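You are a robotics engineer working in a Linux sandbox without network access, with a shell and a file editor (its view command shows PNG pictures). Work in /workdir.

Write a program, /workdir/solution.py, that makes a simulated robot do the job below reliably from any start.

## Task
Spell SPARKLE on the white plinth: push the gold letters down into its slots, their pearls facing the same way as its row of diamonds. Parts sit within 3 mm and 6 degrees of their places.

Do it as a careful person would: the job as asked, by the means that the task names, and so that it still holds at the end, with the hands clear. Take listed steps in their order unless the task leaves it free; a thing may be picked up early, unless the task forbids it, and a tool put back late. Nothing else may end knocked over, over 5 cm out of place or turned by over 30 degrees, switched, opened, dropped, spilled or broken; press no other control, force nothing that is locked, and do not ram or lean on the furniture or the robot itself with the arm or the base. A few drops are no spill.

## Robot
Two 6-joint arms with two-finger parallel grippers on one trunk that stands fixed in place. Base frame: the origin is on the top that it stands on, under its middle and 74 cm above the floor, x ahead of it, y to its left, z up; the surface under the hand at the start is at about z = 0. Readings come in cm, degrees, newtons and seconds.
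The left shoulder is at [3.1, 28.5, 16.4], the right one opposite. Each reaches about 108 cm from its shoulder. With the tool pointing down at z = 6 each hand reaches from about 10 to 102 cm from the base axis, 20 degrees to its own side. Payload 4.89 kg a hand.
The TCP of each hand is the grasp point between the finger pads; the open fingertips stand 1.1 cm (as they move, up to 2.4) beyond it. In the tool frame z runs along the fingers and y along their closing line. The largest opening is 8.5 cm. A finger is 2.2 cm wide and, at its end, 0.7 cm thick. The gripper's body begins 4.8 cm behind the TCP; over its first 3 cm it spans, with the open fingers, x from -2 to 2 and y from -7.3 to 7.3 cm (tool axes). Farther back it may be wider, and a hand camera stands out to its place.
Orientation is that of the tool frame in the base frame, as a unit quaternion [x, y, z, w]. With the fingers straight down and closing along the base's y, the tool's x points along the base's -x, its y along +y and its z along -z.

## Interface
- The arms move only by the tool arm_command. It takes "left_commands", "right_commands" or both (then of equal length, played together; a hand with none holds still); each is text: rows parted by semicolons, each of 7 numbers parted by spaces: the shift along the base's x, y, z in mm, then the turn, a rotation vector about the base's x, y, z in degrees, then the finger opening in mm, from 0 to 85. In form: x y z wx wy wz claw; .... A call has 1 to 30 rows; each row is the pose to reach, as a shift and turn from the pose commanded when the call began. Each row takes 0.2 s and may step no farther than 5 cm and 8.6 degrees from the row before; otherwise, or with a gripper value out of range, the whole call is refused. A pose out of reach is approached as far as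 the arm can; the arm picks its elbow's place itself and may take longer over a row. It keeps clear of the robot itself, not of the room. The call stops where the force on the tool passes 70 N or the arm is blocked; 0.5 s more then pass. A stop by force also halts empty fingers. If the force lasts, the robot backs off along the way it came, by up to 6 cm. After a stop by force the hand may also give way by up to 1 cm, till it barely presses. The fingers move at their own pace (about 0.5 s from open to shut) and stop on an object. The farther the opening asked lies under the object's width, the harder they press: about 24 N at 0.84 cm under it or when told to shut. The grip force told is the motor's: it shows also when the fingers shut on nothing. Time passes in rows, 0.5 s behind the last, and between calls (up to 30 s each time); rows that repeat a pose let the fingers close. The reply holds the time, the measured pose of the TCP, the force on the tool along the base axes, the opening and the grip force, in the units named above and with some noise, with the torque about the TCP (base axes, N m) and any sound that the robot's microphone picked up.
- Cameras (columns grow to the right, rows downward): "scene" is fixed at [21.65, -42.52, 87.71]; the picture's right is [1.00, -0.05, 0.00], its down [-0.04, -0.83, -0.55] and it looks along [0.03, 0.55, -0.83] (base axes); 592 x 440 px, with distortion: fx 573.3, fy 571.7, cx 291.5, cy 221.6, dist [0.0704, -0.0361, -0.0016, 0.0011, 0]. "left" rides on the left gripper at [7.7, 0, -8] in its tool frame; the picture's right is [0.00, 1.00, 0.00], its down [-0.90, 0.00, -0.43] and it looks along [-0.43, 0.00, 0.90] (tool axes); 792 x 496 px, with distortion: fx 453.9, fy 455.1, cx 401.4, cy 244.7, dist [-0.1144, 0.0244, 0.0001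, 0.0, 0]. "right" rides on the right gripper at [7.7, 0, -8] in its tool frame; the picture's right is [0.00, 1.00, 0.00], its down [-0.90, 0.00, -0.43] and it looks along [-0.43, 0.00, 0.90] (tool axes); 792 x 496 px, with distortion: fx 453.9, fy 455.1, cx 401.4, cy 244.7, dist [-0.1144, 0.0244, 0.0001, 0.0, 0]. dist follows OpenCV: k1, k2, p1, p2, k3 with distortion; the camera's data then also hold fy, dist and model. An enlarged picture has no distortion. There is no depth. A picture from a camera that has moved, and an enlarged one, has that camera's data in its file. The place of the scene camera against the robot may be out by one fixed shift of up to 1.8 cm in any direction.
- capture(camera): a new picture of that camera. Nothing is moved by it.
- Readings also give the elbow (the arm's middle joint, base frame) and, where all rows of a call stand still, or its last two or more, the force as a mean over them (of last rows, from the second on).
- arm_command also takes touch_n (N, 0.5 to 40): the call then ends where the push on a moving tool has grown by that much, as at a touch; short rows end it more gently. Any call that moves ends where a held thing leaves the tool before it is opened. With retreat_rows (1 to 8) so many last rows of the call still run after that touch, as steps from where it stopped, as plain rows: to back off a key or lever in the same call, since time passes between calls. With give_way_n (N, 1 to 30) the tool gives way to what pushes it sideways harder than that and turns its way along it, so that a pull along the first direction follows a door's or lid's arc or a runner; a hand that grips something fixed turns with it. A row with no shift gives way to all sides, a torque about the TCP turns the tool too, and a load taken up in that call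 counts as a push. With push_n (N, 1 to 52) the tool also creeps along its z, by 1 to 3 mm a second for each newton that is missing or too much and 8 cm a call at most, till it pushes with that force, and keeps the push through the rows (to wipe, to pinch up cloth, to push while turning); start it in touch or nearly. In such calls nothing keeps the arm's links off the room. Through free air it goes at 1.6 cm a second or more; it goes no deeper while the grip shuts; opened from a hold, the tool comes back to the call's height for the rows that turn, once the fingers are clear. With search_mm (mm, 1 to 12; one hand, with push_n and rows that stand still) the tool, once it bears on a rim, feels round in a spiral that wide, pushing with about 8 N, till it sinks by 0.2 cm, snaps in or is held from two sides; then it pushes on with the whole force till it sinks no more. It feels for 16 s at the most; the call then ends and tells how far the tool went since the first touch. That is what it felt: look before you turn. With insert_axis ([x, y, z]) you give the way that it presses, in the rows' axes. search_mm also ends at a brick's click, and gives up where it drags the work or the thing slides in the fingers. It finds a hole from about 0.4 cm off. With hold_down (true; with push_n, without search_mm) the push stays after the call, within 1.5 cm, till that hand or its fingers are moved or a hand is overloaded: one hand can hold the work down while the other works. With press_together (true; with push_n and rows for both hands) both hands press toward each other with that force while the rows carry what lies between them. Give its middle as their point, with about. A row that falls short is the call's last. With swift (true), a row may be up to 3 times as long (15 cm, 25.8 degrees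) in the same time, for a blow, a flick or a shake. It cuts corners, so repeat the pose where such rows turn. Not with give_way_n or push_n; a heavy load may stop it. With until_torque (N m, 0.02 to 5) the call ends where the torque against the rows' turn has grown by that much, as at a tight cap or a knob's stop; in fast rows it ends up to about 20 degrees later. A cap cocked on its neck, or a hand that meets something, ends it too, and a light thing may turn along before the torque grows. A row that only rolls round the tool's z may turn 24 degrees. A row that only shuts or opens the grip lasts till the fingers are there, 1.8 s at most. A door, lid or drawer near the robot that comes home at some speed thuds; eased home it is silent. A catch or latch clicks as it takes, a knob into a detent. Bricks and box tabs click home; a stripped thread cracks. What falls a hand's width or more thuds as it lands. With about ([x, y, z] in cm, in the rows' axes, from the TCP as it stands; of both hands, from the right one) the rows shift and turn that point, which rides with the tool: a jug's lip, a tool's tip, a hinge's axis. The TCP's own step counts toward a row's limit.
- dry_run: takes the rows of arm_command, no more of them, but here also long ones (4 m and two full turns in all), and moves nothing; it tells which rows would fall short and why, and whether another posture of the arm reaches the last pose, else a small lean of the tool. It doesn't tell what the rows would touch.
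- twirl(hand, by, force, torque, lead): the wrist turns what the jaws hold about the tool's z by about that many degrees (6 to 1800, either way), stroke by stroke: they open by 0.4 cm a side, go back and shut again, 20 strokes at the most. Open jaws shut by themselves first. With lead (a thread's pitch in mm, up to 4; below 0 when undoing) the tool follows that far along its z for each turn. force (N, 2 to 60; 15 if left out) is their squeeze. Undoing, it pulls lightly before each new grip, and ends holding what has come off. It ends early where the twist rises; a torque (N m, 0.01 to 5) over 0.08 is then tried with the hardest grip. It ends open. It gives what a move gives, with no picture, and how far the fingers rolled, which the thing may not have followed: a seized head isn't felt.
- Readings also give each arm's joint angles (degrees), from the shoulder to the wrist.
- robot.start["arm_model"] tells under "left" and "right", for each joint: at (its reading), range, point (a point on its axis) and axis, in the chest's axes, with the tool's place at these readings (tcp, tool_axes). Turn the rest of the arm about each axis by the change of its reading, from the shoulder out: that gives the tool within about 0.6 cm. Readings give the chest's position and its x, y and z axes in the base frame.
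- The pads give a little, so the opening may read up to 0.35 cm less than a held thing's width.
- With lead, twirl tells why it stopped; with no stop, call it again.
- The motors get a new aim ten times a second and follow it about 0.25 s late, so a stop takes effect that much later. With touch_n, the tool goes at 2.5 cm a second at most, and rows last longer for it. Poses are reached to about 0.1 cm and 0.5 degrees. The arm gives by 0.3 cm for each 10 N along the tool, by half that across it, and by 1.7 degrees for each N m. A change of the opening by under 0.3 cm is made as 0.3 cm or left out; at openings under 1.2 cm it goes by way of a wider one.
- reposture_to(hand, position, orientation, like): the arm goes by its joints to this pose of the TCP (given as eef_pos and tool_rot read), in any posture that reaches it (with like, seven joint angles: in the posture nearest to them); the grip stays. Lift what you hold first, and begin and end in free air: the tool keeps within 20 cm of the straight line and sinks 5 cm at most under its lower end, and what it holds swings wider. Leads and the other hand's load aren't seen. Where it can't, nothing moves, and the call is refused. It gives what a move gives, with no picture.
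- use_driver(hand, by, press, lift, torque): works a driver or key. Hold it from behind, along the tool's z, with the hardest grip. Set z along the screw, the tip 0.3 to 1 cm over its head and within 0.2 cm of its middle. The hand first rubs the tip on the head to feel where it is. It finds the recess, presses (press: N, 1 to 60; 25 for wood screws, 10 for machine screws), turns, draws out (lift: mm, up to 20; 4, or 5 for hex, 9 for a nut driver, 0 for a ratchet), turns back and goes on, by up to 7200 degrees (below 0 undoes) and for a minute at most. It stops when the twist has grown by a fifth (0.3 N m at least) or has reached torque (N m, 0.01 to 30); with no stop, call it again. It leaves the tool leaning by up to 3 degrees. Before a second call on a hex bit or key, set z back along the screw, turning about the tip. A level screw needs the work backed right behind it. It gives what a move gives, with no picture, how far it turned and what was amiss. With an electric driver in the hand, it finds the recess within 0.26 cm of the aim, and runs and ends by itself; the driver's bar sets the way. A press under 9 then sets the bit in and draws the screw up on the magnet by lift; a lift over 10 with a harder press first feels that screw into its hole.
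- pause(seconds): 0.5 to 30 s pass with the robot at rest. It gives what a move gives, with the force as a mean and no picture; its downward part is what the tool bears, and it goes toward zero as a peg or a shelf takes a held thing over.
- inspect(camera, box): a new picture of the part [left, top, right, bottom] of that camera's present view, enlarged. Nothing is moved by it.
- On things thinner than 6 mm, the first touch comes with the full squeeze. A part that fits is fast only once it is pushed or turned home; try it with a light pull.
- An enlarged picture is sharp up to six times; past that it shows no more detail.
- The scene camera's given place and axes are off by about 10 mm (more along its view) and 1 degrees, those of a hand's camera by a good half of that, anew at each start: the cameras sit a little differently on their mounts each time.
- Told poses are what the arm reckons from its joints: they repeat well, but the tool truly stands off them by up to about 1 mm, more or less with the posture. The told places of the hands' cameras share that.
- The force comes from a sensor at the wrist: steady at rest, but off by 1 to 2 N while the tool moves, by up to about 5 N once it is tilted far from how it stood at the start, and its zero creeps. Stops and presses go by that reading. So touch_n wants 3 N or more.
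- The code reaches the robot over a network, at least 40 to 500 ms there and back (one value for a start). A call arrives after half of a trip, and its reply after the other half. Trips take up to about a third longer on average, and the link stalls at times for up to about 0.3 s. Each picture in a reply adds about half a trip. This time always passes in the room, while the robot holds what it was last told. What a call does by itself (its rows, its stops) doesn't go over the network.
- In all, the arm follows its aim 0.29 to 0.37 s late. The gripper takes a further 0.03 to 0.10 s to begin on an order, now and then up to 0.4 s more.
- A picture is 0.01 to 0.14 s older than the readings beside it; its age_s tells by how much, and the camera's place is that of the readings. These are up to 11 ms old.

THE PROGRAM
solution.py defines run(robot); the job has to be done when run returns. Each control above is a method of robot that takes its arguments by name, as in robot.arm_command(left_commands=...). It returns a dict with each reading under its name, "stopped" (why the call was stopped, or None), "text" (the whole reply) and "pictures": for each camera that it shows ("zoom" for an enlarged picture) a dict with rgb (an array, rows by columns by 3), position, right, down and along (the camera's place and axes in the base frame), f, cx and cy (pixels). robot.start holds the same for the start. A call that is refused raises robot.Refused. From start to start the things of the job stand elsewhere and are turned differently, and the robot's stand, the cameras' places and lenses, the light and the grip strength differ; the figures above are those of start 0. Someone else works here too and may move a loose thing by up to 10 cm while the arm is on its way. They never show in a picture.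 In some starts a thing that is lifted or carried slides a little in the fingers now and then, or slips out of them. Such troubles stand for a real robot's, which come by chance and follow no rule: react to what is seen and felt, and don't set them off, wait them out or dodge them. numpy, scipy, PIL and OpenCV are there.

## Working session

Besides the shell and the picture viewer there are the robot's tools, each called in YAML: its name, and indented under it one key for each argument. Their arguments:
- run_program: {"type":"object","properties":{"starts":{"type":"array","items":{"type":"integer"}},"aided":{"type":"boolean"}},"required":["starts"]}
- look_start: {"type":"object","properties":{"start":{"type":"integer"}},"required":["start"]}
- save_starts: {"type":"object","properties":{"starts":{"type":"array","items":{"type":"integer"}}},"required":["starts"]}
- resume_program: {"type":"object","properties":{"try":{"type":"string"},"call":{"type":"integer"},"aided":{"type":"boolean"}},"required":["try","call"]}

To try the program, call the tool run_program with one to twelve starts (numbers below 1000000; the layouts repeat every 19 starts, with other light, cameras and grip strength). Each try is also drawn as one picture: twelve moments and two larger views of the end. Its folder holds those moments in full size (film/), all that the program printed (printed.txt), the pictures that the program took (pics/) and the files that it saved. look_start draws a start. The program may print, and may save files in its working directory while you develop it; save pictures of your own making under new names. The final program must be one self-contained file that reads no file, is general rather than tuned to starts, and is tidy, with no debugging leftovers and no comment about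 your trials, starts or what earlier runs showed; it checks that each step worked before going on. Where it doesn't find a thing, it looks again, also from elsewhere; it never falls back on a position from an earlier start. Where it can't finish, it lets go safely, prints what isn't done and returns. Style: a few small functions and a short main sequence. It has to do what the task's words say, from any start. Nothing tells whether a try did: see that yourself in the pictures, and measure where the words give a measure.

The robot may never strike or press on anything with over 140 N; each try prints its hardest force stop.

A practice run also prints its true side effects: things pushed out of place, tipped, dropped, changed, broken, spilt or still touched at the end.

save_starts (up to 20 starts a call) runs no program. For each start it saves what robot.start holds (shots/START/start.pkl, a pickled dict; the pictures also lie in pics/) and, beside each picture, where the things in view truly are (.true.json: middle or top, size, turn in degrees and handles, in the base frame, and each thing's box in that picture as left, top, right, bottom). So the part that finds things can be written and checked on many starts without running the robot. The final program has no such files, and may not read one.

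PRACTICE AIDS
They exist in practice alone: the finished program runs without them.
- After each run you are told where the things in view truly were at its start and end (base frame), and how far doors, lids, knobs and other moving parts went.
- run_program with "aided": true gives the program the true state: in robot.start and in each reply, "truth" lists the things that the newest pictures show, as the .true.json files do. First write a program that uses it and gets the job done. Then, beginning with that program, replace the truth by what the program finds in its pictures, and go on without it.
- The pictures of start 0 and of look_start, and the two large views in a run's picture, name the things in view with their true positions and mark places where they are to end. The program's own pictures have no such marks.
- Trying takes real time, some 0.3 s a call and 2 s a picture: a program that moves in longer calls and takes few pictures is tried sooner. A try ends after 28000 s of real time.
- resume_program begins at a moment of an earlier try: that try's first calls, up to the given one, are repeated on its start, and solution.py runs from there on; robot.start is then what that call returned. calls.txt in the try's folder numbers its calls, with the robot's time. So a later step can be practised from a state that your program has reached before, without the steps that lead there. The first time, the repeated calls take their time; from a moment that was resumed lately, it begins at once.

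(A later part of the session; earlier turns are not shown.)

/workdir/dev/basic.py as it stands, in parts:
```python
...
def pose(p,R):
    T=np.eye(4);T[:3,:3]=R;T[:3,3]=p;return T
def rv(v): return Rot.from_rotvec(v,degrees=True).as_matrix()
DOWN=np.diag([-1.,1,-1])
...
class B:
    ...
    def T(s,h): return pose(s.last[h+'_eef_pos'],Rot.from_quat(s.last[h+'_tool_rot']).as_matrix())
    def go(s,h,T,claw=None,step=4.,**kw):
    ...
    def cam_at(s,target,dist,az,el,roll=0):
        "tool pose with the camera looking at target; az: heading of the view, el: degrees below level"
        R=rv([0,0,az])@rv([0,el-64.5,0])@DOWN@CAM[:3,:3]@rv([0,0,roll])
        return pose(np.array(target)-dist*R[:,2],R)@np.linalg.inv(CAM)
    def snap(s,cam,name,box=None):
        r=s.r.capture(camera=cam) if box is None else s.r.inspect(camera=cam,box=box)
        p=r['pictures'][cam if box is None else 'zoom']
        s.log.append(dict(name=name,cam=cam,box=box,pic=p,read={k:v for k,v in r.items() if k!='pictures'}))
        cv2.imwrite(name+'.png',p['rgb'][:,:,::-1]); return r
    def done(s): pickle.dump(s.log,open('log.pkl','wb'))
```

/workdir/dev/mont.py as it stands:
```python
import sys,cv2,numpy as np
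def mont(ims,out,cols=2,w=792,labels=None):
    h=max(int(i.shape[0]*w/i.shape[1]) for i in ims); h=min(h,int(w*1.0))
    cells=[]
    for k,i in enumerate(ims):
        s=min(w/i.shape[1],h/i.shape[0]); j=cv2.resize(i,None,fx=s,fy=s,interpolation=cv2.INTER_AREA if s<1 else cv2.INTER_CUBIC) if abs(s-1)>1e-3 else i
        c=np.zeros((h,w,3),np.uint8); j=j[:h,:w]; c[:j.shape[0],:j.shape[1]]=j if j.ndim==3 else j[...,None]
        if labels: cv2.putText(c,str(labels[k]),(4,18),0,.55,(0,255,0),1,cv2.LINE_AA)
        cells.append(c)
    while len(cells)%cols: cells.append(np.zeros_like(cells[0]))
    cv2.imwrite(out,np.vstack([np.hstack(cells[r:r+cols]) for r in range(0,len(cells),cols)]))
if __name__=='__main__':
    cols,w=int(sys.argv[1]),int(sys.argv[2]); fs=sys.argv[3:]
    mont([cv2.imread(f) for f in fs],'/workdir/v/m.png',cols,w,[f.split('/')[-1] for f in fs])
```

View /workdir/v/m.png

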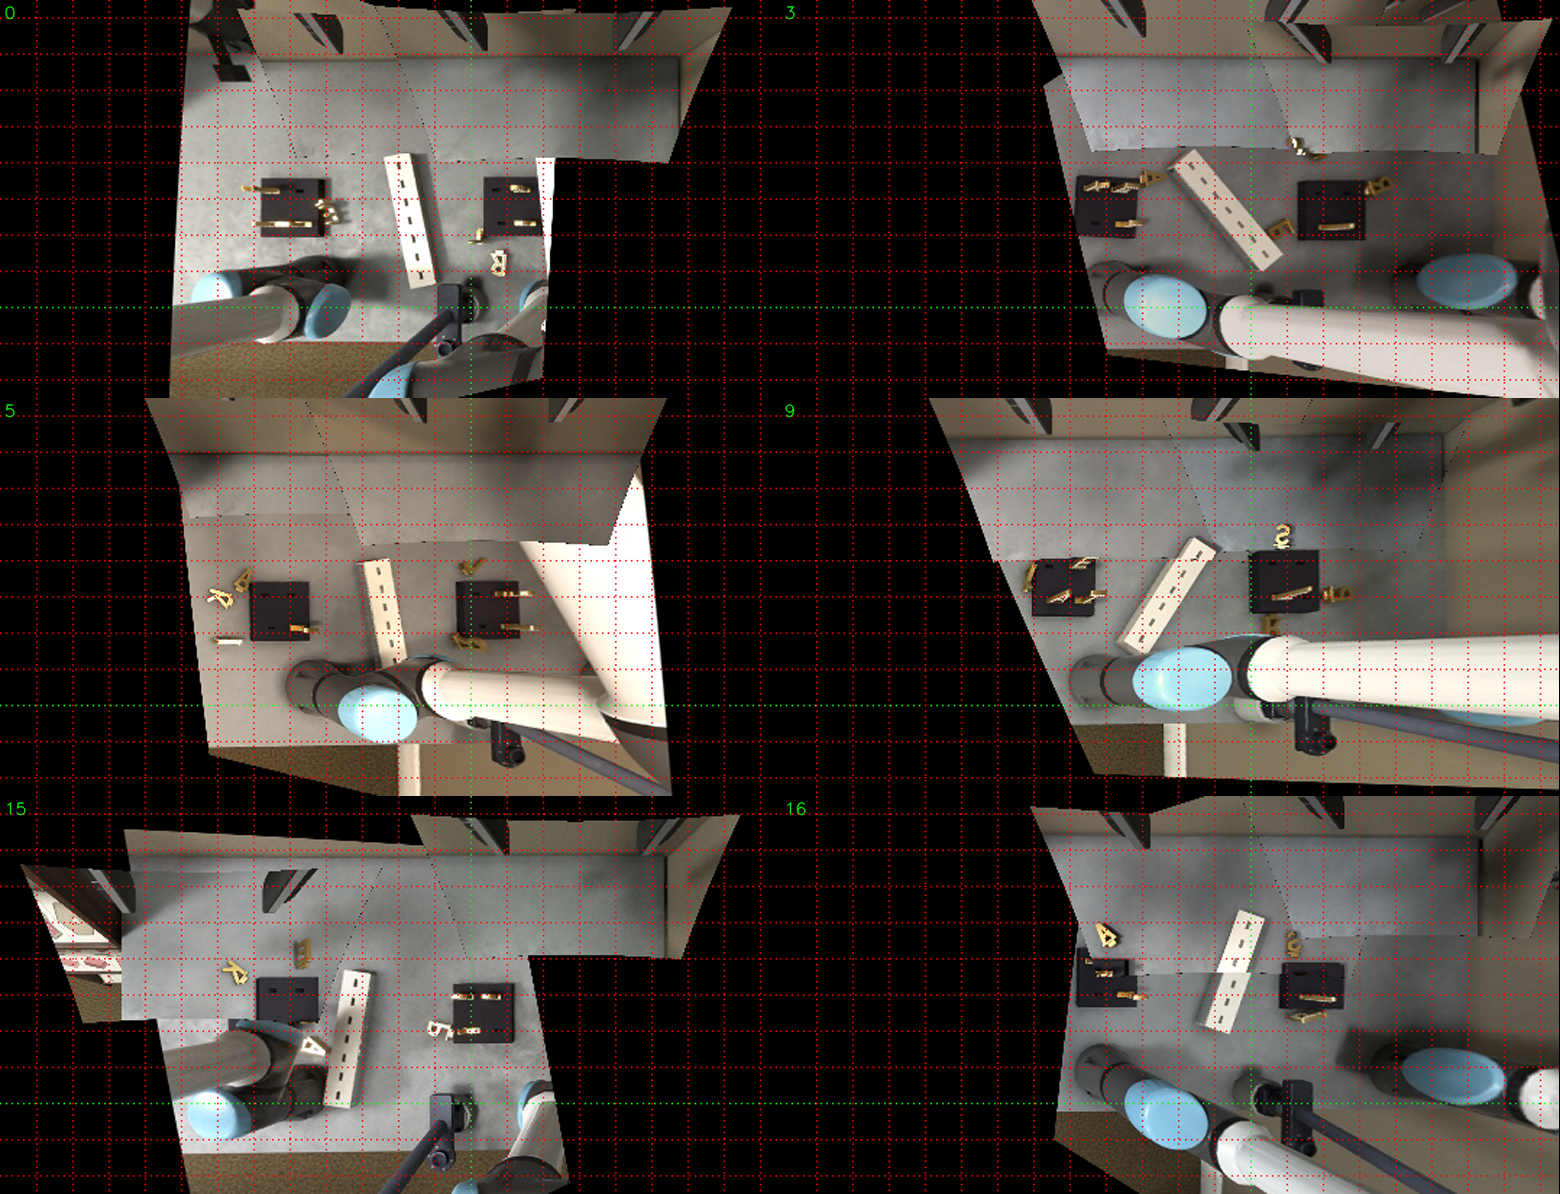

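```bash
cd /workdir; cat > dev/meas0.py <<'EOF'
import pickle,numpy as np,cv2,sys
from scipy.optimize import least_squares
from scipy.spatial.transform import Rotation as Rot
L={e['name']:e for e in pickle.load(open('runs/004_start0/log.pkl','rb'))}
def rays(p,uv):
    K=np.array([[p['f'],0,p['cx']],[0,p.get('fy',p['f']),p['cy']],[0,0,1]])
    x=cv2.undistortPoints(np.array(uv,float).reshape(-1,1,2),K,np.array(p.get('dist',np.zeros(5)))).reshape(-1,2)
    return np.c_[x,np.ones(len(x))]@np.array([p['right'],p['down'],p['along']])
def onz(p,uv,z):
    d=rays(p,uv); return p['position']+d*((z-p['position'][2])/d[:,2:])
c,s=np.cos(np.radians(-168)),np.sin(np.radians(-168)); R=np.array([[c,-s],[s,c]])
for n in ['a0','a4','a4z','b0z','b1','c0z']:
    p=L[n]['pic']; g=cv2.cvtColor(p['rgb'],cv2.COLOR_RGB2GRAY)
    m=(g>(165 if n!='b0z' else 170)).astype('u1')
    cs,h=cv2.findContours(m,cv2.RETR_CCOMP,cv2.CHAIN_APPROX_NONE)
    print(n)
    for k,cc in enumerate(cs):
        a=cv2.contourArea(cc)
        if a<100: continue
        P=(onz(p,cc[:,0],2.8)[:,:2]-[23.1,14.7])@R
        (x,y),(w,hh),ang=cv2.minAreaRect(P.astype('f4'))
        if abs(y)<2 and abs(x)<20: print('  %.2f %.2f  %.2f x %.2f  %.1f'%(x,y,max(w,hh),min(w,hh),(ang+45)%90-45))
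EOF
python3 dev/meas0.py
```

```text
a0
  0.14 -0.64  35.95 x 7.98  0.3
  -14.79 -0.26  2.32 x 1.14  0.3
  -9.81 -0.23  2.30 x 1.12  0.5
  -4.79 -0.19  2.27 x 1.10  -1.1
  0.20 -0.16  2.25 x 1.07  0.3
  5.19 -0.14  2.25 x 1.09  0.0
  10.17 -0.10  2.24 x 1.07  1.5
  15.15 -0.08  2.27 x 1.10  0.9
a4
  -14.76 0.12  2.21 x 1.09  -0.0
  -9.79 0.14  2.18 x 1.10  -0.1
  -4.86 0.14  2.18 x 1.07  0.2
  0.10 0.17  2.20 x 1.05  0.8
  5.06 0.19  2.20 x 1.05  1.2
  10.00 0.22  2.21 x 1.06  -0.3
  14.99 0.23  2.16 x 1.12  1.2
a4z
  -0.89 0.13  18.86 x 6.94  0.3
  -4.84 0.11  2.14 x 0.98  0.3
  0.12 0.14  2.14 x 0.98  0.3
  5.08 0.16  2.14 x 0.98  0.2
b0z
  -0.18 -0.83  17.79 x 6.77  0.6
  -5.18 -0.85  2.09 x 0.92  0.6
  -0.36 -0.80  2.09 x 0.92  0.4
  4.46 -0.75  2.09 x 0.92  0.6
b1
  -3.30 -1.72  28.40 x 7.15  0.8
  -14.61 -1.70  2.19 x 1.05  0.3
  -9.78 -1.66  2.11 x 0.92  -0.6
  -4.93 -1.61  2.07 x 0.90  0.7
  -0.06 -1.54  2.11 x 0.93  -0.1
  4.77 -1.45  2.25 x 1.09  0.2
c0z
  -1.80 -0.49  34.57 x 7.93  -0.6
  8.88 -0.12  2.22 x 1.06  -0.6
  3.89 -0.06  2.24 x 1.07  -1.4
  -1.11 -0.02  2.18 x 1.03  -0.7
  -6.11 0.03  2.19 x 1.02  -0.5
  -11.10 0.07  2.19 x 1.03  -0.1
  -16.08 0.13  2.21 x 1.08  -0.3
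```

```bash
cd /workdir; sed -i 's/print(s.last\[.text.\]); s.cmd/print(s.last["text"].split("taken")[-1]); s.cmd/' dev/basic.py; cat dev/basic.py > solution.py; cat >> solution.py <<'EOF'
def say(b,r,h):
    b.last=r
    print('   >',r['t'],r[h+'_eef_pos'],r[h+'_tool_rot'],'F',r[h+'_contact_force'],r.get(h+'_mean force'),'M',r[h+'_torque'],'open',r[h+'_opening'],r[h+'_grasp_force'],r['stopped'],'|',r['text'].split('1.0]]')[-1][:400], [k for k in r if not k.startswith(('left','right','chest'))])
def run(robot):
    b=B(robot); h='right'
    # gripper shape seen by the left camera
    b.go('left',b.cam_at([42,-10,22],34,-90,15))
    b.go(h,pose([42,-10,15],DOWN)); b.snap('left','g0')
    b.go(h,pose([42,-10,15],rv([0,0,90])@DOWN)); b.snap('left','g1')
    b.go(h,pose([42,-10,15],rv([0,0,90])@DOWN),claw=45); say(b,robot.pause(seconds=.5),h); b.snap('left','g2'); b.snap(h,'g2o')
    b.go(h,pose([42,-10,15],rv([0,0,90])@DOWN),claw=12); say(b,robot.pause(seconds=.5),h); b.snap('left','g3'); b.snap(h,'g3o')
    # S out of the stand
    R=rv([0,0,90])@DOWN
    b.go(h,pose([31.5,-15.3,14],R),claw=35)
    b.go(h,pose([31.5,-15.3,7.2],R),step=2); say(b,robot.pause(seconds=.5),h)
    b.go(h,pose([31.5,-15.3,7.2],R),claw=0); say(b,robot.pause(seconds=.5),h)
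    for z in (7.5,7.9,8.6,10,16):
        b.go(h,pose([31.5,-15.3,z],R),step=1); say(b,robot.pause(seconds=.5),h)
    b.snap(h,'h0'); b.snap('left','h1')
    R=rv([0,0,12])@DOWN; u=np.array([np.cos(np.radians(-168)),np.sin(np.radians(-168)),0]); P=np.array([23.1,14.7,0])-15*u
    b.go('left',b.cam_at(P+[0,0,5],26,-78,35))
    b.go(h,pose(P+[0,0,15],R)); b.go(h,pose(P+[0,0,9.6],R),step=2)
    b.snap(h,'i0'); b.snap('left','i1'); b.snap('left','i1z',[290,150,510,330])
    say(b,robot.arm_command(right_commands=';'.join('0 0 %.1f 0 0 0 0'%(-2*k) for k in range(1,11)),touch_n=5),h)
    b.snap('left','i2z',[290,150,510,330])
    say(b,robot.arm_command(right_commands=';'.join(['0 0 0 0 0 0 0']*5),push_n=20,search_mm=5),h)
    b.snap('left','i3z',[290,150,510,330])
    say(b,robot.pause(seconds=.5),h)
    say(b,robot.arm_command(right_commands=';'.join(['0 0 0 0 0 0 30']*4)),h)
    b.snap('left','i4z',[290,150,510,330])
    say(b,robot.arm_command(right_commands='0 0 20 0 0 0 30; 0 0 50 0 0 0 30; 0 0 80 0 0 0 30'),h)
    b.snap('left','i5z',[290,150,510,330])
    b.done()
EOF
```

```text
(no output)
```

run_program:
  starts: [0]
  aided: true

```text
start 0: the program ran to its end; ended at 74 s after 45 calls; force stops 0; side effects: none; picture: runs/005_start0/film.png
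truly, at the start (base frame, cm): white plinth middle [23.1, 14.7, 1.4], turned -168.0 degrees; gold s-shaped letter middle [31.5, -15.3, 4.4], turned -90.0 degrees; gold p-shaped letter middle [22.5, -16.9, 4.4], turned -90.0 degrees; gold a-shaped letter middle [22.0, 50.8, 4.4], turned -90.0 degrees; gold r-shaped letter middle [11.9, -8.6, 0.6], turned 86.0 degrees; gold k-shaped letter middle [31.0, 52.3, 4.4], turned -90.0 degrees; gold l-shaped letter middle [19.0, -3.7, 3.6], turned -2.0 degrees; gold e-shaped letter middle [25.4, 37.2, 2.1], turned -157.0 degrees; letter stand middle [27.0, -12.5, 1.0], turned -90.0 degrees
truly, at the end (base frame, cm): white plinth middle [23.1, 14.5, 1.4], turned -169.0 degrees; gold s-shaped letter middle [37.8, 17.4, 5.2], turned -169.0 degrees; gold p-shaped letter middle [22.5, -16.9, 4.4], turned -90.0 degrees; gold a-shaped letter middle [22.0, 50.8, 4.4], turned -90.0 degrees; gold r-shaped letter middle [11.9, -8.6, 0.6], turned 86.0 degrees; gold k-shaped letter middle [31.0, 52.3, 4.4], turned -90.0 degrees; gold l-shaped letter middle [19.0, -3.7, 3.6], turned -2.0 degrees; gold e-shaped letter middle [25.4, 37.2, 2.1], turned -157.0 degrees; gold t-shaped letter middle [22.0, 43.6, 4.4], turned -90.0 degrees; letter stand middle [26.5, 47.9, 1.0], turned -90.0 degrees; letter stand middle [27.1, -12.5, 1.0], turned -90.0 degrees
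, 9.98] [0.707, -0.707, -0.001, 0.0] F [-0.1, 0.0, -0.9] [0.05, -0.01, -0.83] M [0.0, -0.02, -0.02] open 1.19 24.5 None |  ['stopped', 'text', 't', 'truth', 'pictures']
right t 43.5 pos [31.45, -15.31, 16.04] err 0.06 None F [0.7, 0.1, -0.3] open 1.19 24.0 q [24.9, -14.8, 0.0, 130.9, 116.0, 89.9, -65.0] []
   > 44.9 [31.45, -15.31, 16.04] [0.707, -0.707, -0.001, 0.0] F [0.5, 0.3, -0.1] [0.71, 0.23, -0.34] M [-0.03, 0.07, -0.01] open 1.19 23.6 None |  ['stopped', 'text', 't', 'truth', 'pictures']
left t 48.6 pos [35.55, 28.25, 16.79] err 0.04 None F [0.3, 0.8, 0.7] open 8.51 0.0 q [-25.1, -33.4, 0.0, 142.4, 101.9, 61.4, -104.9] []
right t 52.0 pos [37.75, 17.87, 14.97] err 0.06 None F [0.0, 0.4, -0.3] open 1.19 24.4 q [50.6, 28.1, 0.0, 83.9, 112.1, 89.8, 38.5] []
right t 54.1 pos [37.81, 17.84, 9.6] err 0.04 None F [-0.3, 0.1, -0.4] open 1.19 23.9 q [50.6, 31.2, 0.0, 87.7, 119.0, 89.8, 38.5] []
   > 58.6 [37.8, 17.88, 8.01] [-0.106, 0.994, 0.002, 0.0] F [-0.4, 0.1, 0.5] None M [0.01, -0.06, 0.01] open 1.19 23.5 stopped in row 10 (right hand): the force on the tool changed by as much as was asked; the commanded pose now lies on the row's line, as far along as the tool got | 
stopped in row 10 (right hand): the force on the tool changed by as much as was asked; the commanded pose now lies on the row's line, as far along as the tool got ['stopped', 'text', 't', 'stopped in row 10 (right hand)', 'truth', 'pictures']
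   > 66.8 [37.77, 17.45, 8.03] [-0.1, 0.995, 0.013, 0.004] F [0.1, 0.7, 0.9] [-0.14, 0.08, 7.8] M [-0.04, -0.02, 0.0] open 1.19 24.1 stopped in row 5 (right hand): it sank and bears again, or is held from two sides; the commanded pose is now the measured one | 
stopped in row 5 (right hand): it sank and bears again, or is held from two sides; the commanded pose is now the measured one ['stopped', 'text', 't', 'the right tool went since the first touch', 'stopped in row 5 (right hand)', 'truth', 'pictures']
   > 68.8 [37.76, 17.45, 8.03] [-0.1, 0.995, 0.013, 0.004] F [-0.2, 0.4, 0.4] [-0.12, 0.38, 0.58] M [-0.04, -0.06, 0.0] open 1.19 23.8 None |  ['stopped', 'text', 't', 'truth', 'pictures']
   > 70.7 [37.76, 17.45, 8.03] [-0.1, 0.995, 0.013, 0.004] F [-0.6, 0.3, 0.1] [-0.35, 0.3, 0.07] M [-0.04, -0.09, 0.0] open 3.04 0.0 None |  ['stopped', 'text', 't', 'truth', 'pictures']
   > 72.8 [37.72, 17.39, 15.99] [-0.1, 0.995, 0.013, 0.004] F [-0.1, -0.1, -0.3] None M [0.03, -0.02, -0.01] open 3.04 0.1 None |  ['stopped', 'text', 't', 'truth', 'pictures']
```

```bash
cd /workdir/runs/005_start0; cut -c1-190 printed.txt | sed "s/\['stopped.*//" | sed -n 7,22p; python3 ../../dev/mont.py 3 620 g0.png g1.png g2.png g3.png g3o.png h0.png i0.png i1z.png i2z.png; python3 -c "
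import pickle
for e in pickle.load(open('log.pkl','rb')):
    if e['name'][0] in 'hi': print(e['name'],[(t['name'][:6],t['centre'],t['yaw'],t['tilt']) for t in e['read']['truth'] if t['name'][:6] in('gold s','white ')])"
```

```text
   > 19.0 [41.99, -9.99, 14.96] [0.707, -0.707, -0.001, 0.0] F [0.0, 0.1, -0.1] [0.09, -0.15, -0.05] M [0.0, 0.0, 0.01] open 1.19 0.1 None |  
right t 22.1 pos [31.51, -15.32, 13.98] err 0.03 None F [0.1, -0.3, -0.1] open 3.53 0.1 q [24.9, -13.0, 0.0, 133.0, 120.0, 89.9, -65.1] []
right t 24.3 pos [31.49, -15.28, 7.27] err 0.07 None F [0.1, 0.3, -0.2] open 3.53 0.0 q [25.0, -5.1, 0.0, 139.1, 134.0, 89.9, -65.0] []
   > 25.7 [31.48, -15.28, 7.27] [0.707, -0.707, -0.001, 0.0] F [0.2, 0.1, -0.1] [0.01, 0.15, -0.16] M [-0.01, 0.02, 0.02] open 3.53 0.1 None |  
right t 27.6 pos [31.49, -15.28, 7.27] err 0.07 None F [-0.3, -0.1, -0.2] open 1.19 23.7 q [25.0, -5.1, 0.0, 139.1, 134.0, 89.9, -65.0] []
   > 28.9 [31.49, -15.28, 7.27] [0.707, -0.707, -0.001, 0.0] F [-0.2, -0.1, 0.1] [-0.1, 0.11, -0.15] M [0.01, -0.04, 0.02] open 1.19 23.5 None |  
right t 30.4 pos [31.49, -15.31, 7.44] err 0.06 None F [-0.1, 0.1, -0.3] open 1.19 24.4 q [25.0, -5.3, 0.0, 139.0, 133.5, 89.9, -65.0] []
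   > 31.8 [31.48, -15.31, 7.44] [0.707, -0.707, -0.001, 0.0] F [-0.1, 0.2, -0.5] [0.12, 0.24, -0.51] M [-0.03, -0.02, 0.0] open 1.19 24.0 None |  
right t 33.3 pos [31.49, -15.28, 7.87] err 0.04 None F [-0.4, 0.1, -0.5] open 1.19 23.6 q [25.0, -5.9, 0.0, 138.6, 132.6, 89.9, -65.0] []
   > 34.7 [31.49, -15.28, 7.86] [0.707, -0.707, -0.001, 0.0] F [-0.2, 0.0, -0.5] [-0.15, 0.11, -0.51] M [0.01, -0.05, -0.01] open 1.19 23.6 None |  
right t 36.3 pos [31.48, -15.29, 8.59] err 0.02 None F [0.0, -0.3, -0.1] open 1.19 24.0 q [25.0, -6.9, 0.0, 138.0, 131.0, 89.9, -65.0] []
   > 37.7 [31.48, -15.29, 8.59] [0.707, -0.707, -0.001, 0.0] F [-0.4, -0.4, -0.3] [-0.1, -0.22, -0.22] M [0.06, -0.06, -0.01] open 1.19 23.4 None |  
right t 39.5 pos [31.49, -15.3, 9.98] err 0.02 None F [0.1, 0.0, -0.9] open 1.19 23.7 q [25.0, -8.7, 0.0, 136.8, 128.0, 89.9, -65.0] []
   > 41.0 [31.49, -15.3, 9.98] [0.707, -0.707, -0.001, 0.0] F [-0.1, 0.0, -0.9] [0.05, -0.01, -0.83] M [0.0, -0.02, -0.02] open 1.19 24.5 None |  
right t 43.5 pos [31.45, -15.31, 16.04] err 0.06 None F [0.7, 0.1, -0.3] open 1.19 24.0 q [24.9, -14.8, 0.0, 130.9, 116.0, 89.9, -65.0] []
   > 44.9 [31.45, -15.31, 16.04] [0.707, -0.707, -0.001, 0.0] F [0.5, 0.3, -0.1] [0.71, 0.23, -0.34] M [-0.03, 0.07, -0.01] open 1.19 23.6 None |  
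h0 [('white ', [23.1, 14.7, 1.4], -168.0, 0), ('gold s', [31.6, -15.3, 13.2], -90.0, 0)]
h1 [('white ', [23.1, 14.7, 1.4], -168.0, 0), ('gold s', [31.6, -15.3, 13.2], -90.0, 0)]
i0 [('white ', [23.1, 14.7, 1.4], -168.0, 0), ('gold s', [37.8, 17.7, 6.8], -168.0, 0)]
i1 [('white ', [23.1, 14.7, 1.4], -168.0, 0), ('gold s', [37.8, 17.7, 6.8], -168.0, 0)]
i1z [('white ', [23.1, 14.7, 1.4], -168.0, 0), ('gold s', [37.8, 17.7, 6.8], -168.0, 0)]
i2z [('white ', [23.1, 14.7, 1.4], -168.0, 0), ('gold s', [37.8, 17.8, 5.2], -168.0, 0)]
i3z [('white ', [23.1, 14.5, 1.4], -169.0, 0), ('gold s', [37.8, 17.4, 5.2], -168.0, 1)]
i4z [('white ', [23.1, 14.5, 1.4], -169.0, 0), ('gold s', [37.8, 17.4, 5.2], -169.0, 0)]
i5z [('white ', [23.1, 14.5, 1.4], -169.0, 0), ('gold s', [37.8, 17.4, 5.2], -169.0, 0)]
```

View /workdir/v/m.png

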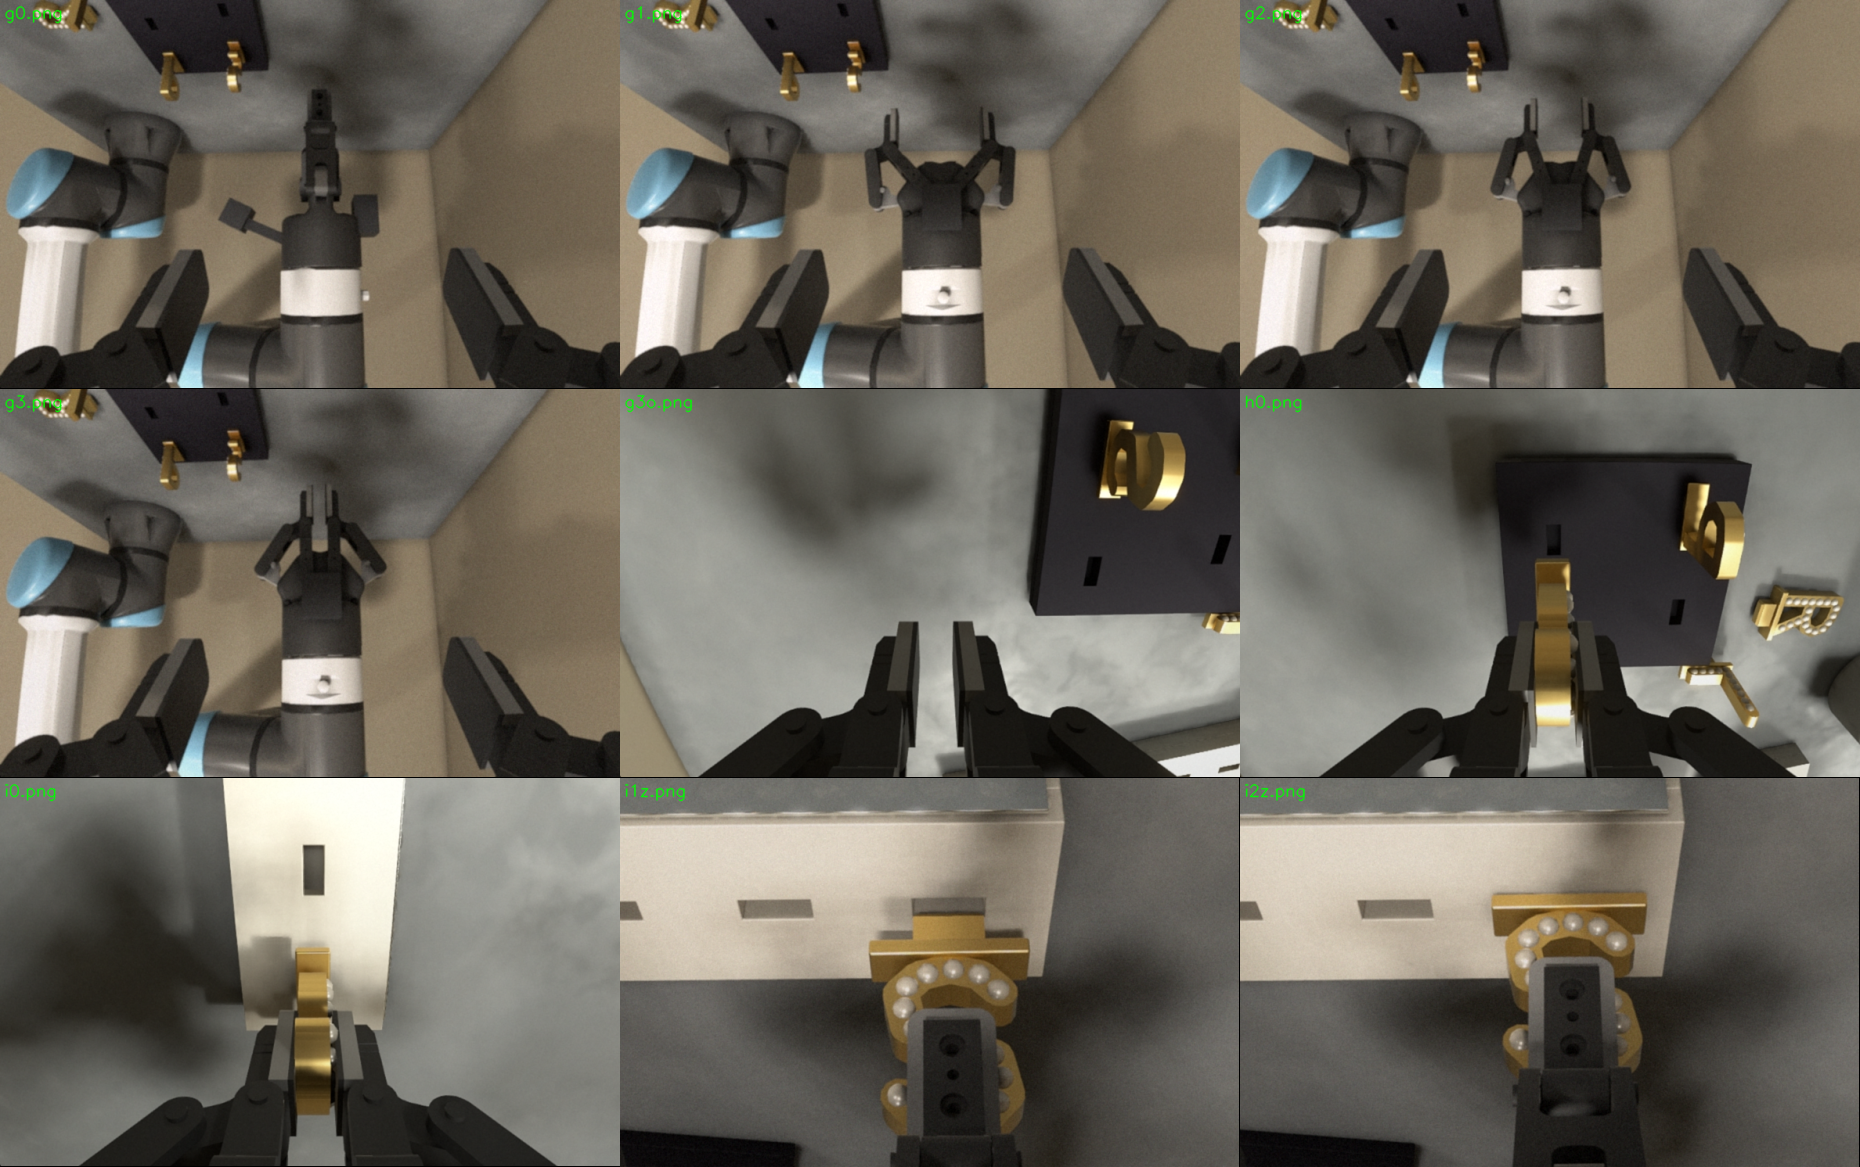

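```bash
cd /workdir; cat > dev/util.py <<'EOF'
import pickle,numpy as np,cv2,sys,json
from scipy.spatial.transform import Rotation as Rot
from mont import mont
def proj(p,P):
    R=np.array([p['right'],p['down'],p['along']]); c=(P-p['position'])@R.T
    x=c[...,:2]/np.maximum(c[...,2:],1e-3); r=(x**2).sum(-1,keepdims=True); d=p.get('dist',[0,0])
    uv=x*(1+d[0]*r+d[1]*r*r)*[p['f'],p.get('fy',p['f'])]+[p['cx'],p['cy']]; uv[r[...,0]>1.6]=-9
    return uv
def rect(p,o,ex,ey,xr,yr,s,grid=1,gamma=1):
    X,Y=np.meshgrid(np.arange(xr[0],xr[1],1/s),np.arange(yr[1],yr[0],-1/s))
    uv=proj(p,np.array(o)+X[...,None]*np.array(ex)+Y[...,None]*np.array(ey)).astype('f4')
    im=cv2.remap(p['rgb'],uv[...,0],uv[...,1],cv2.INTER_CUBIC)[:,:,::-1].copy()
    im=(255*(im/255.)**gamma).astype('u1')
    if grid:
        for x in np.arange(np.ceil(xr[0]),xr[1],grid): im[::3,int(round((x-xr[0])*s))]=(0,0,255) if x else (0,255,0)
        for y in np.arange(np.floor(yr[1]),yr[0],-grid): im[int(round((yr[1]-y)*s)),::3]=(0,0,255) if y else (0,255,0)
    return im
EOF
cd dev; python3 -c "
from util import *
L={e['name']:e for e in pickle.load(open('../runs/005_start0/log.pkl','rb'))}
ims=[rect(L[n]['pic'],[42,-10,15],[1,0,0],[0,0,1],(-11,11),(-4,18),36,1,.55) for n in ['g0','g1','g2','g3']]
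mont(ims,'../v/m.png',2,792)"
```

```text
(no output)
```

View /workdir/v/m.png

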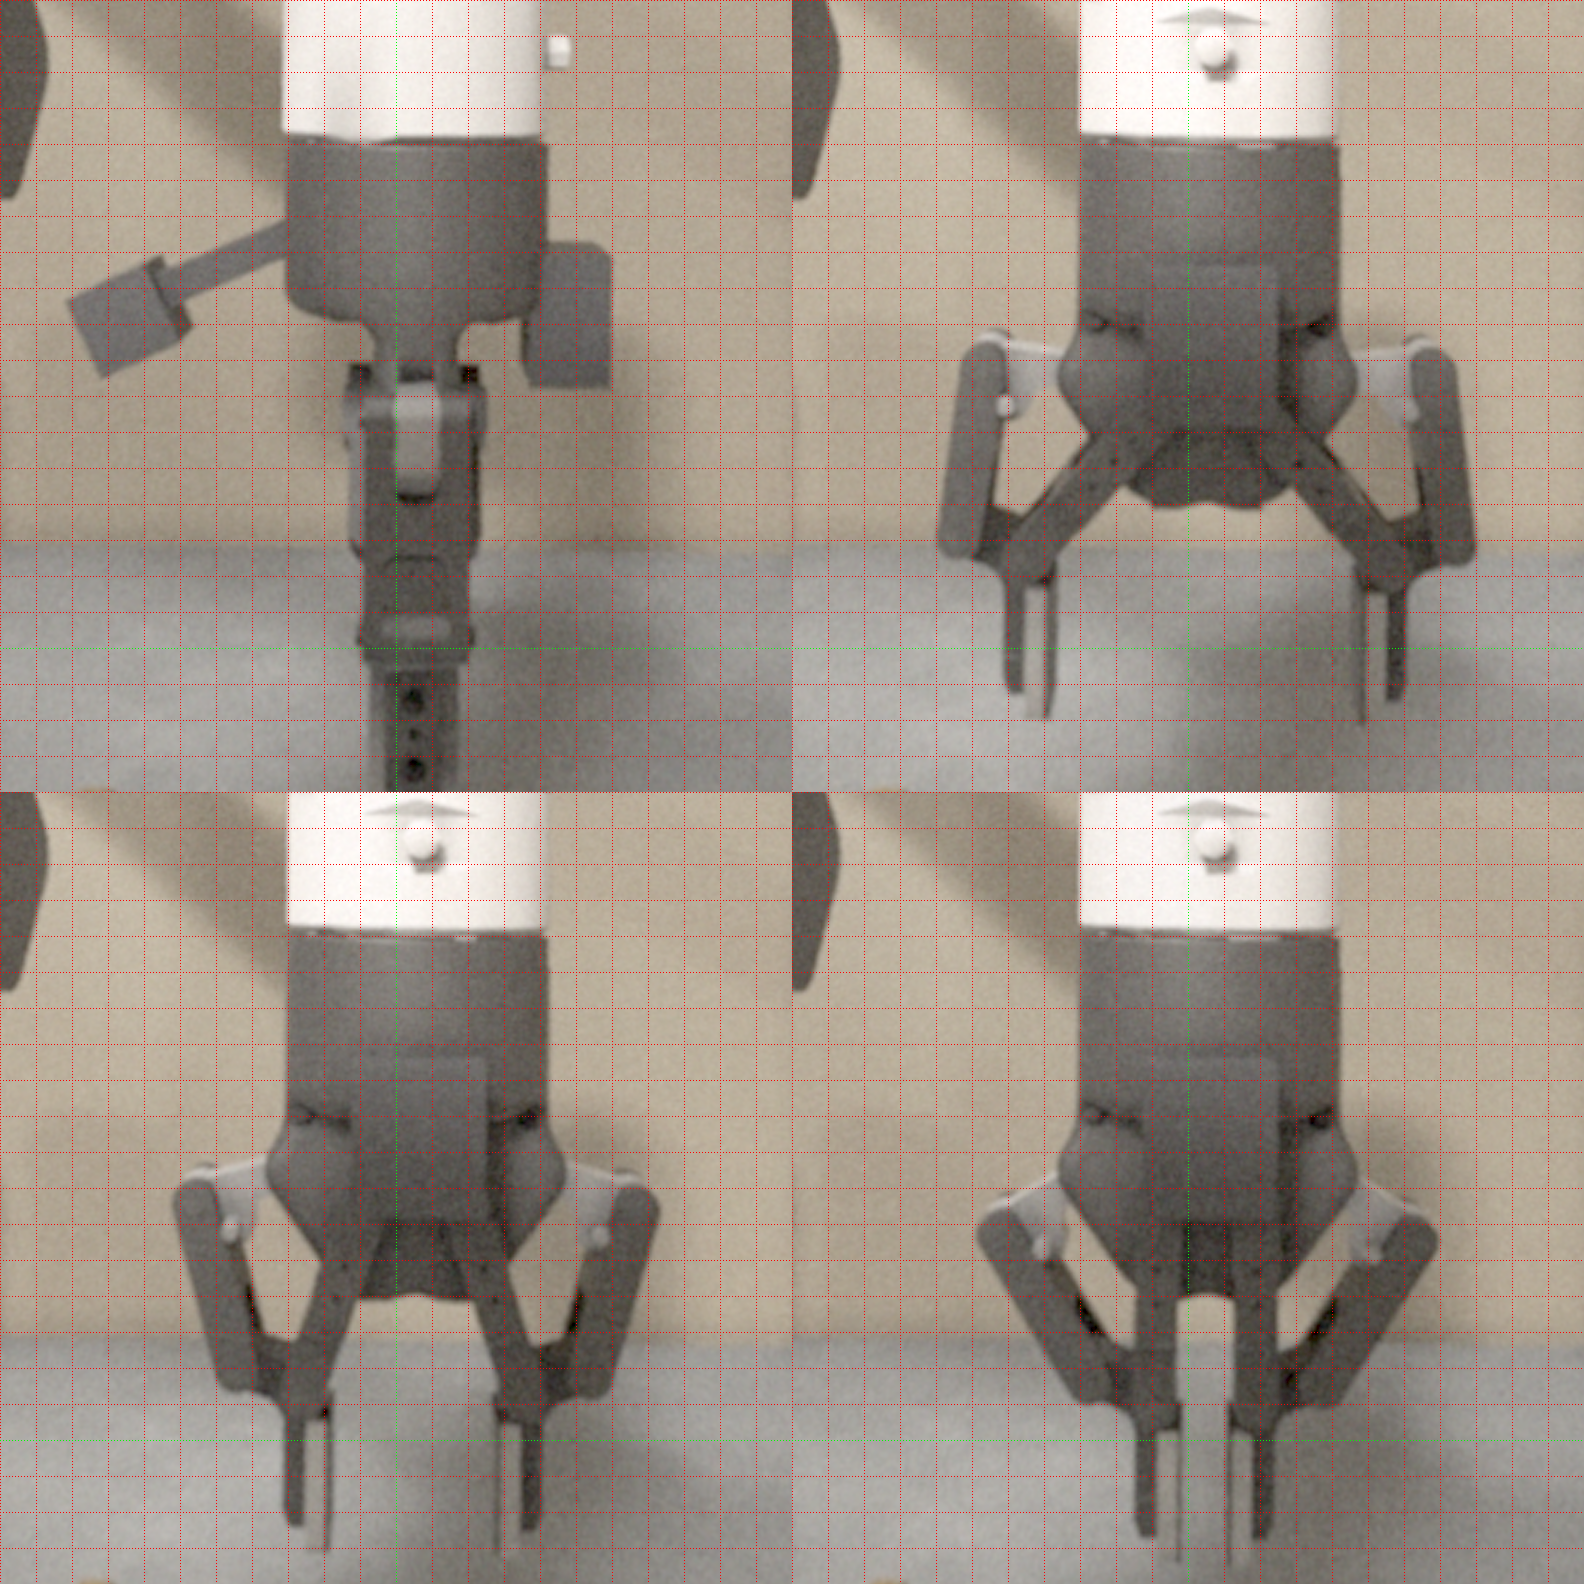

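```bash
mkdir -p /workdir/src; cd /workdir; cat > src/a_geom.py <<'EOF'
"""Spell SPARKLE on the plinth.

The hand cameras find the plinth, the stands and the letters. Each letter is picked up, passed
to the other hand if it needs a new grip, and lowered into its slot. Lengths are in cm, angles
in degrees and poses are 4 x 4 matrices. A letter's frame has x along its foot bar, y towards
its back and z up from the bar's underside; the plinth's frame is that of its middle letter.
"""
from dataclasses import dataclass, field
from functools import cache
from itertools import product

import cv2
import numpy as np
from scipy import ndimage
from scipy.optimize import least_squares
from scipy.spatial.distance import cdist
from scipy.spatial.transform import Rotation

WORD = "SPARKLE"
HANDS = ("left", "right")
OTHER = {"left": "right", "right": "left"}
X, Y, Z = np.eye(3)


class Trouble(Exception):
    """A step did not work."""


# ---------------------------------------------------------------- poses

def pose(position=(0, 0, 0), rotation=np.eye(3)):
    position, rotation = np.asarray(position, float), np.asarray(rotation, float)
    out = np.zeros(np.broadcast_shapes(position.shape[:-1], rotation.shape[:-2]) + (4, 4))
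    out[..., :3, :3], out[..., :3, 3], out[..., 3, 3] = rotation, position, 1
    return out


def turn(vector):
    return Rotation.from_rotvec(vector, degrees=True).as_matrix()


def turn_between(a, b):
    return Rotation.from_matrix(b[..., :3, :3] @ a[:3, :3].T).as_rotvec(degrees=True)


def nudge(step):
    """The pose of a shift and a rotation vector."""
    return pose(step[:3], turn(step[3:6]))


def place(frame, points):
    return np.asarray(points) @ np.swapaxes(frame[..., :3, :3], -1, -2) + frame[..., None, :3, 3]


def dot(a, b):
    return (a * b).sum(-1)


def length(v):
    return np.sqrt(dot(v, v))


def unit(v):
    return v / (length(v)[..., None] + 1e-12)


inverse = np.linalg.inv


EOF
cat > src/b_arm.py <<'EOF'
# ---------------------------------------------------------------- the arms' shape and reach

SHOULDER = np.array([6, 42, 16.3])  # the left arm; the right one is its mirror image
UPPER_ARM, FOREARM, WRIST_ASIDE, WRIST_AHEAD, TOOL = 42.5, 39.2, 13.4, 10.0, 24.2
MIRROR = {"left": np.array([1, 1, 1]), "right": np.array([1, -1, 1])}
JOINT_LOW = np.array([-120, -90, 14, -60, 18, -170])
JOINT_HIGH = np.array([120, 100, 160, 265, 162, 170])
JOINT_COST = np.array([1.5, 1, 1, .6, .6, .3]) / 100
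HOME = {"left": np.array([-35., -5, 100, 95, 90, 0]), "right": np.array([-8., -5, 100, 95, 90, 0])}
POST = np.array([[0, 0, 2, 6.0], [3, 0, 8, 5.0], [-4, 0, 8, 5.0]]
                + [[0, 0, z, 3.5] for z in range(12, 100, 5)])


def skeleton(hand, joints):
    """Shoulder, elbow, the two wrist points, the shoulder's axis and the tool pose."""
    pan, lift, bend, pitch, swing, roll = np.radians(joints).T[..., None]
    ahead, aside = X * np.cos(pan) - Y * np.sin(pan), X * np.sin(pan) + Y * np.cos(pan)

    def leaning(angle):
        return ahead * np.sin(angle) + Z * np.cos(angle)

    elbow = SHOULDER + UPPER_ARM * leaning(lift)
    wrist = elbow + FOREARM * leaning(lift + bend)
    link = leaning(lift + bend - pitch + np.pi / 2)
    centre = wrist - WRIST_ASIDE * aside + WRIST_AHEAD * link
    z = -leaning(lift + bend - pitch) * np.sin(swing) - aside * np.cos(swing)
    x = np.cross(z, link) * np.sin(roll) - link * np.cos(roll)
    shoulder, elbow, wrist, centre, aside, x, z = (
        v * MIRROR[hand] for v in (SHOULDER + 0 * x, elbow, wrist, centre, aside, x, z))
    tool = pose(centre + TOOL * z, np.stack([x, np.cross(z, x), z], -1))
    return shoulder, elbow, wrist, centre, aside, tool


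def joints_for(hand, tool):
    """The joint angles for tool poses, with NaN where a pose is out of reach."""
    x, z, tip = (tool[..., :3, k] * MIRROR[hand] for k in (0, 2, 3))
    centre = tip - TOOL * z - SHOULDER
    with np.errstate(invalid="ignore", divide="ignore"):
        radius = length(centre[..., :2])
        pan = -np.arctan2(centre[..., 1], centre[..., 0]) - np.arcsin(WRIST_ASIDE / radius)
        aside = X * np.sin(pan)[..., None] + Y * np.cos(pan)[..., None]
        ahead, link = np.cross(aside, Z), unit(np.cross(z, aside))
        wrist = centre - WRIST_AHEAD * link
        out, up = dot(wrist, ahead), wrist[..., 2]
        bend = np.arccos((out**2 + up**2 - UPPER_ARM**2 - FOREARM**2) / (2 * UPPER_ARM * FOREARM))
        lift = np.arctan2(out, up) - np.arctan2(FOREARM * np.sin(bend), UPPER_ARM + FOREARM * np.cos(bend))
        pitch = (lift + bend + np.arctan2(link[..., 2], dot(link, ahead)) + 1.3) % (2 * np.pi) - 1.3
        roll = np.arctan2(dot(x, np.cross(z, link)), -dot(x, link))
        joints = np.degrees(np.stack([pan, lift, bend, pitch, np.arccos(-dot(z, aside)), roll], -1))
    allowed = ((joints > JOINT_LOW) & (joints < JOINT_HIGH)).all(-1) & (radius > WRIST_ASIDE + 2.5)
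    return np.where(allowed[..., None], joints, np.nan)


def fingertip(opening):
    """How far the fingertips stand beyond the TCP."""
    return np.sqrt(5.715**2 - (opening / 2 - .5)**2) - 3.3


def hand_balls(opening):
    """Balls (x, y, z, radius) that fill the gripper and its camera, in the tool frame."""
    gap, tip = opening / 2, fingertip(opening)
    finger = [(x, gap + .35, tip - z, .37) for x in (-.75, 0, .75) for z in (.35, 1.05, 1.75, 2.5, 3.3)]
    finger += [(x, gap + .95, tip - z, .4) for x in (-.35, .35) for z in (1, 1.8, 2.6, 3.4)]
    finger += [(x, gap + y, tip - 4.8, 1) for x, y in ((-1, 1), (1, 1), (-.5, 2.4), (.5, 2.4))]
    finger += [(0, y, z, 1.4) for y, z in np.linspace((gap + 2.4, tip - 4.8), (6, -8.3), 4)[1:]]
    finger += [(0, 2, -7.2, 2.4)]
    body = [(0, 0, -12, 4.4), (0, 0, -16, 4.4), (-4.5, 0, -10, 2.8), (8, 0, -9.7, 2.6), (5.3, 0, -11, 1.5)]
    return np.vstack([finger, np.array(finger) * [1, -1, 1, 1], body])


def moved_balls(frame, balls):
    centres = place(frame, balls[:, :3])
    return np.concatenate([centres, np.broadcast_to(balls[:, 3:], centres.shape[:-1] + (1,))], -1)


def arm_balls(hand, joints):
    """Balls that fill the arm's foot, its upper arm, its forearm and its wrist."""
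    shoulder, elbow, wrist, centre, aside, tool = skeleton(hand, joints)
    along = tool[..., :3, 2]

    def chain(a, b, count, radius):
        centres = np.linspace(a, b, count, axis=-2)
        return np.concatenate([centres, np.full(centres.shape[:-1] + (1,), radius)], -1)

    foot = [chain(shoulder - 14 * Z, shoulder - 14 * Z, 1, 7.8), chain(shoulder - 8 * Z, shoulder + 2 * Z, 3, 6.4),
            chain(shoulder - 6 * aside, shoulder - 15 * aside, 3, 6.4)]
    upper = [chain(shoulder - 13.8 * aside + .12 * (elbow - shoulder), elbow - 13.8 * aside, 8, 5.6)]
    fore = [chain(elbow - 2 * aside, elbow - 15 * aside, 3, 6.2), chain(elbow - .7 * aside, wrist, 9, 4.4)]
    bent = wrist - WRIST_ASIDE * aside
    end = [chain(wrist + aside, bent, 4, 4.5), chain(1.15 * bent - .15 * centre, centre, 3, 4.5),
           chain(centre - 2 * along, centre + 5 * along, 3, 4.5)]
    return [np.concatenate(part, -2) for part in (foot, upper, fore, end)]


def ball_gap(a, b):
    """The least gap between two sets of balls, for each of a's postures."""
    if b.ndim == 2:
        apart = cdist(a[..., :3].reshape(-1, 3), b[:, :3]).reshape(a.shape[:-1] + (-1,))
    else:
        apart = length(a[..., None, :3] - b[..., None, :, :3])
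    return (apart - a[..., 3:] - b[..., None, :, 3]).min((-1, -2))


def box_gap(balls, centre, half):
    outside = np.abs(place(inverse(centre), balls[..., :3])) - half
    return (length(np.maximum(outside, 0)) + np.minimum(outside.max(-1), 0) - balls[..., 3]).min(-1)


EOF
cat > dev/t_kin.py <<'EOF'
import pickle,sys,re
exec(open('src/a_geom.py').read()+open('src/b_arm.py').read())
for run in ['runs/004_start0','runs/005_start0']:
  for e in pickle.load(open(run+'/log.pkl','rb')):
    r=e['read']; h=e['cam']
    if h+'_eef_pos' not in r: continue
    q=np.delete(r[h+'_joint angles'],2); T=pose(r[h+'_eef_pos'],Rotation.from_quat(r[h+'_tool_rot']).as_matrix())
    F=skeleton(h,q)[-1]; p=e['pic']; C=pose(p['position'],np.array([p['right'],p['down'],p['along']]).T); M=inverse(T)@C
    print(h,np.round(F[:3,3]-T[:3,3],2),np.round(turn_between(F,T),2),np.round(joints_for(h,T)-q,1),np.round(M[:3,3],2),np.round(M[:3,2],4))
print(e['read'].keys())
for h in HANDS: print(skeleton(h,HOME[h])[-1][:3,3],[b.shape for b in arm_balls(h,HOME[h])],[b.shape for b in arm_balls(h,np.array([HOME[h]]*2))])
print(fingertip(np.array([0,1.2,4.5,8.5])),len(hand_balls(3)))
EOF
python3 dev/t_kin.py; python3 -c "
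import pickle
for e in pickle.load(open('runs/005_start0/log.pkl','rb'))[:1]: print(e['read']['text'])"
```

```text
dict_keys(['stopped', 'text', '2.74 times; it has an f, cx and cy of its own', 'truth'])
[50.83177698 57.03316871 31.02176955] [(7, 4), (8, 4), (12, 4), (10, 4)] [(2, 7, 4), (2, 8, 4), (2, 12, 4), (2, 10, 4)]
[ 52.77032156 -35.04145056  31.02176955] [(7, 4), (8, 4), (12, 4), (10, 4)] [(2, 7, 4), (2, 8, 4), (2, 12, 4), (2, 10, 4)]
[2.39308572 2.41412504 2.14047103 1.01262391] 67
taken
```

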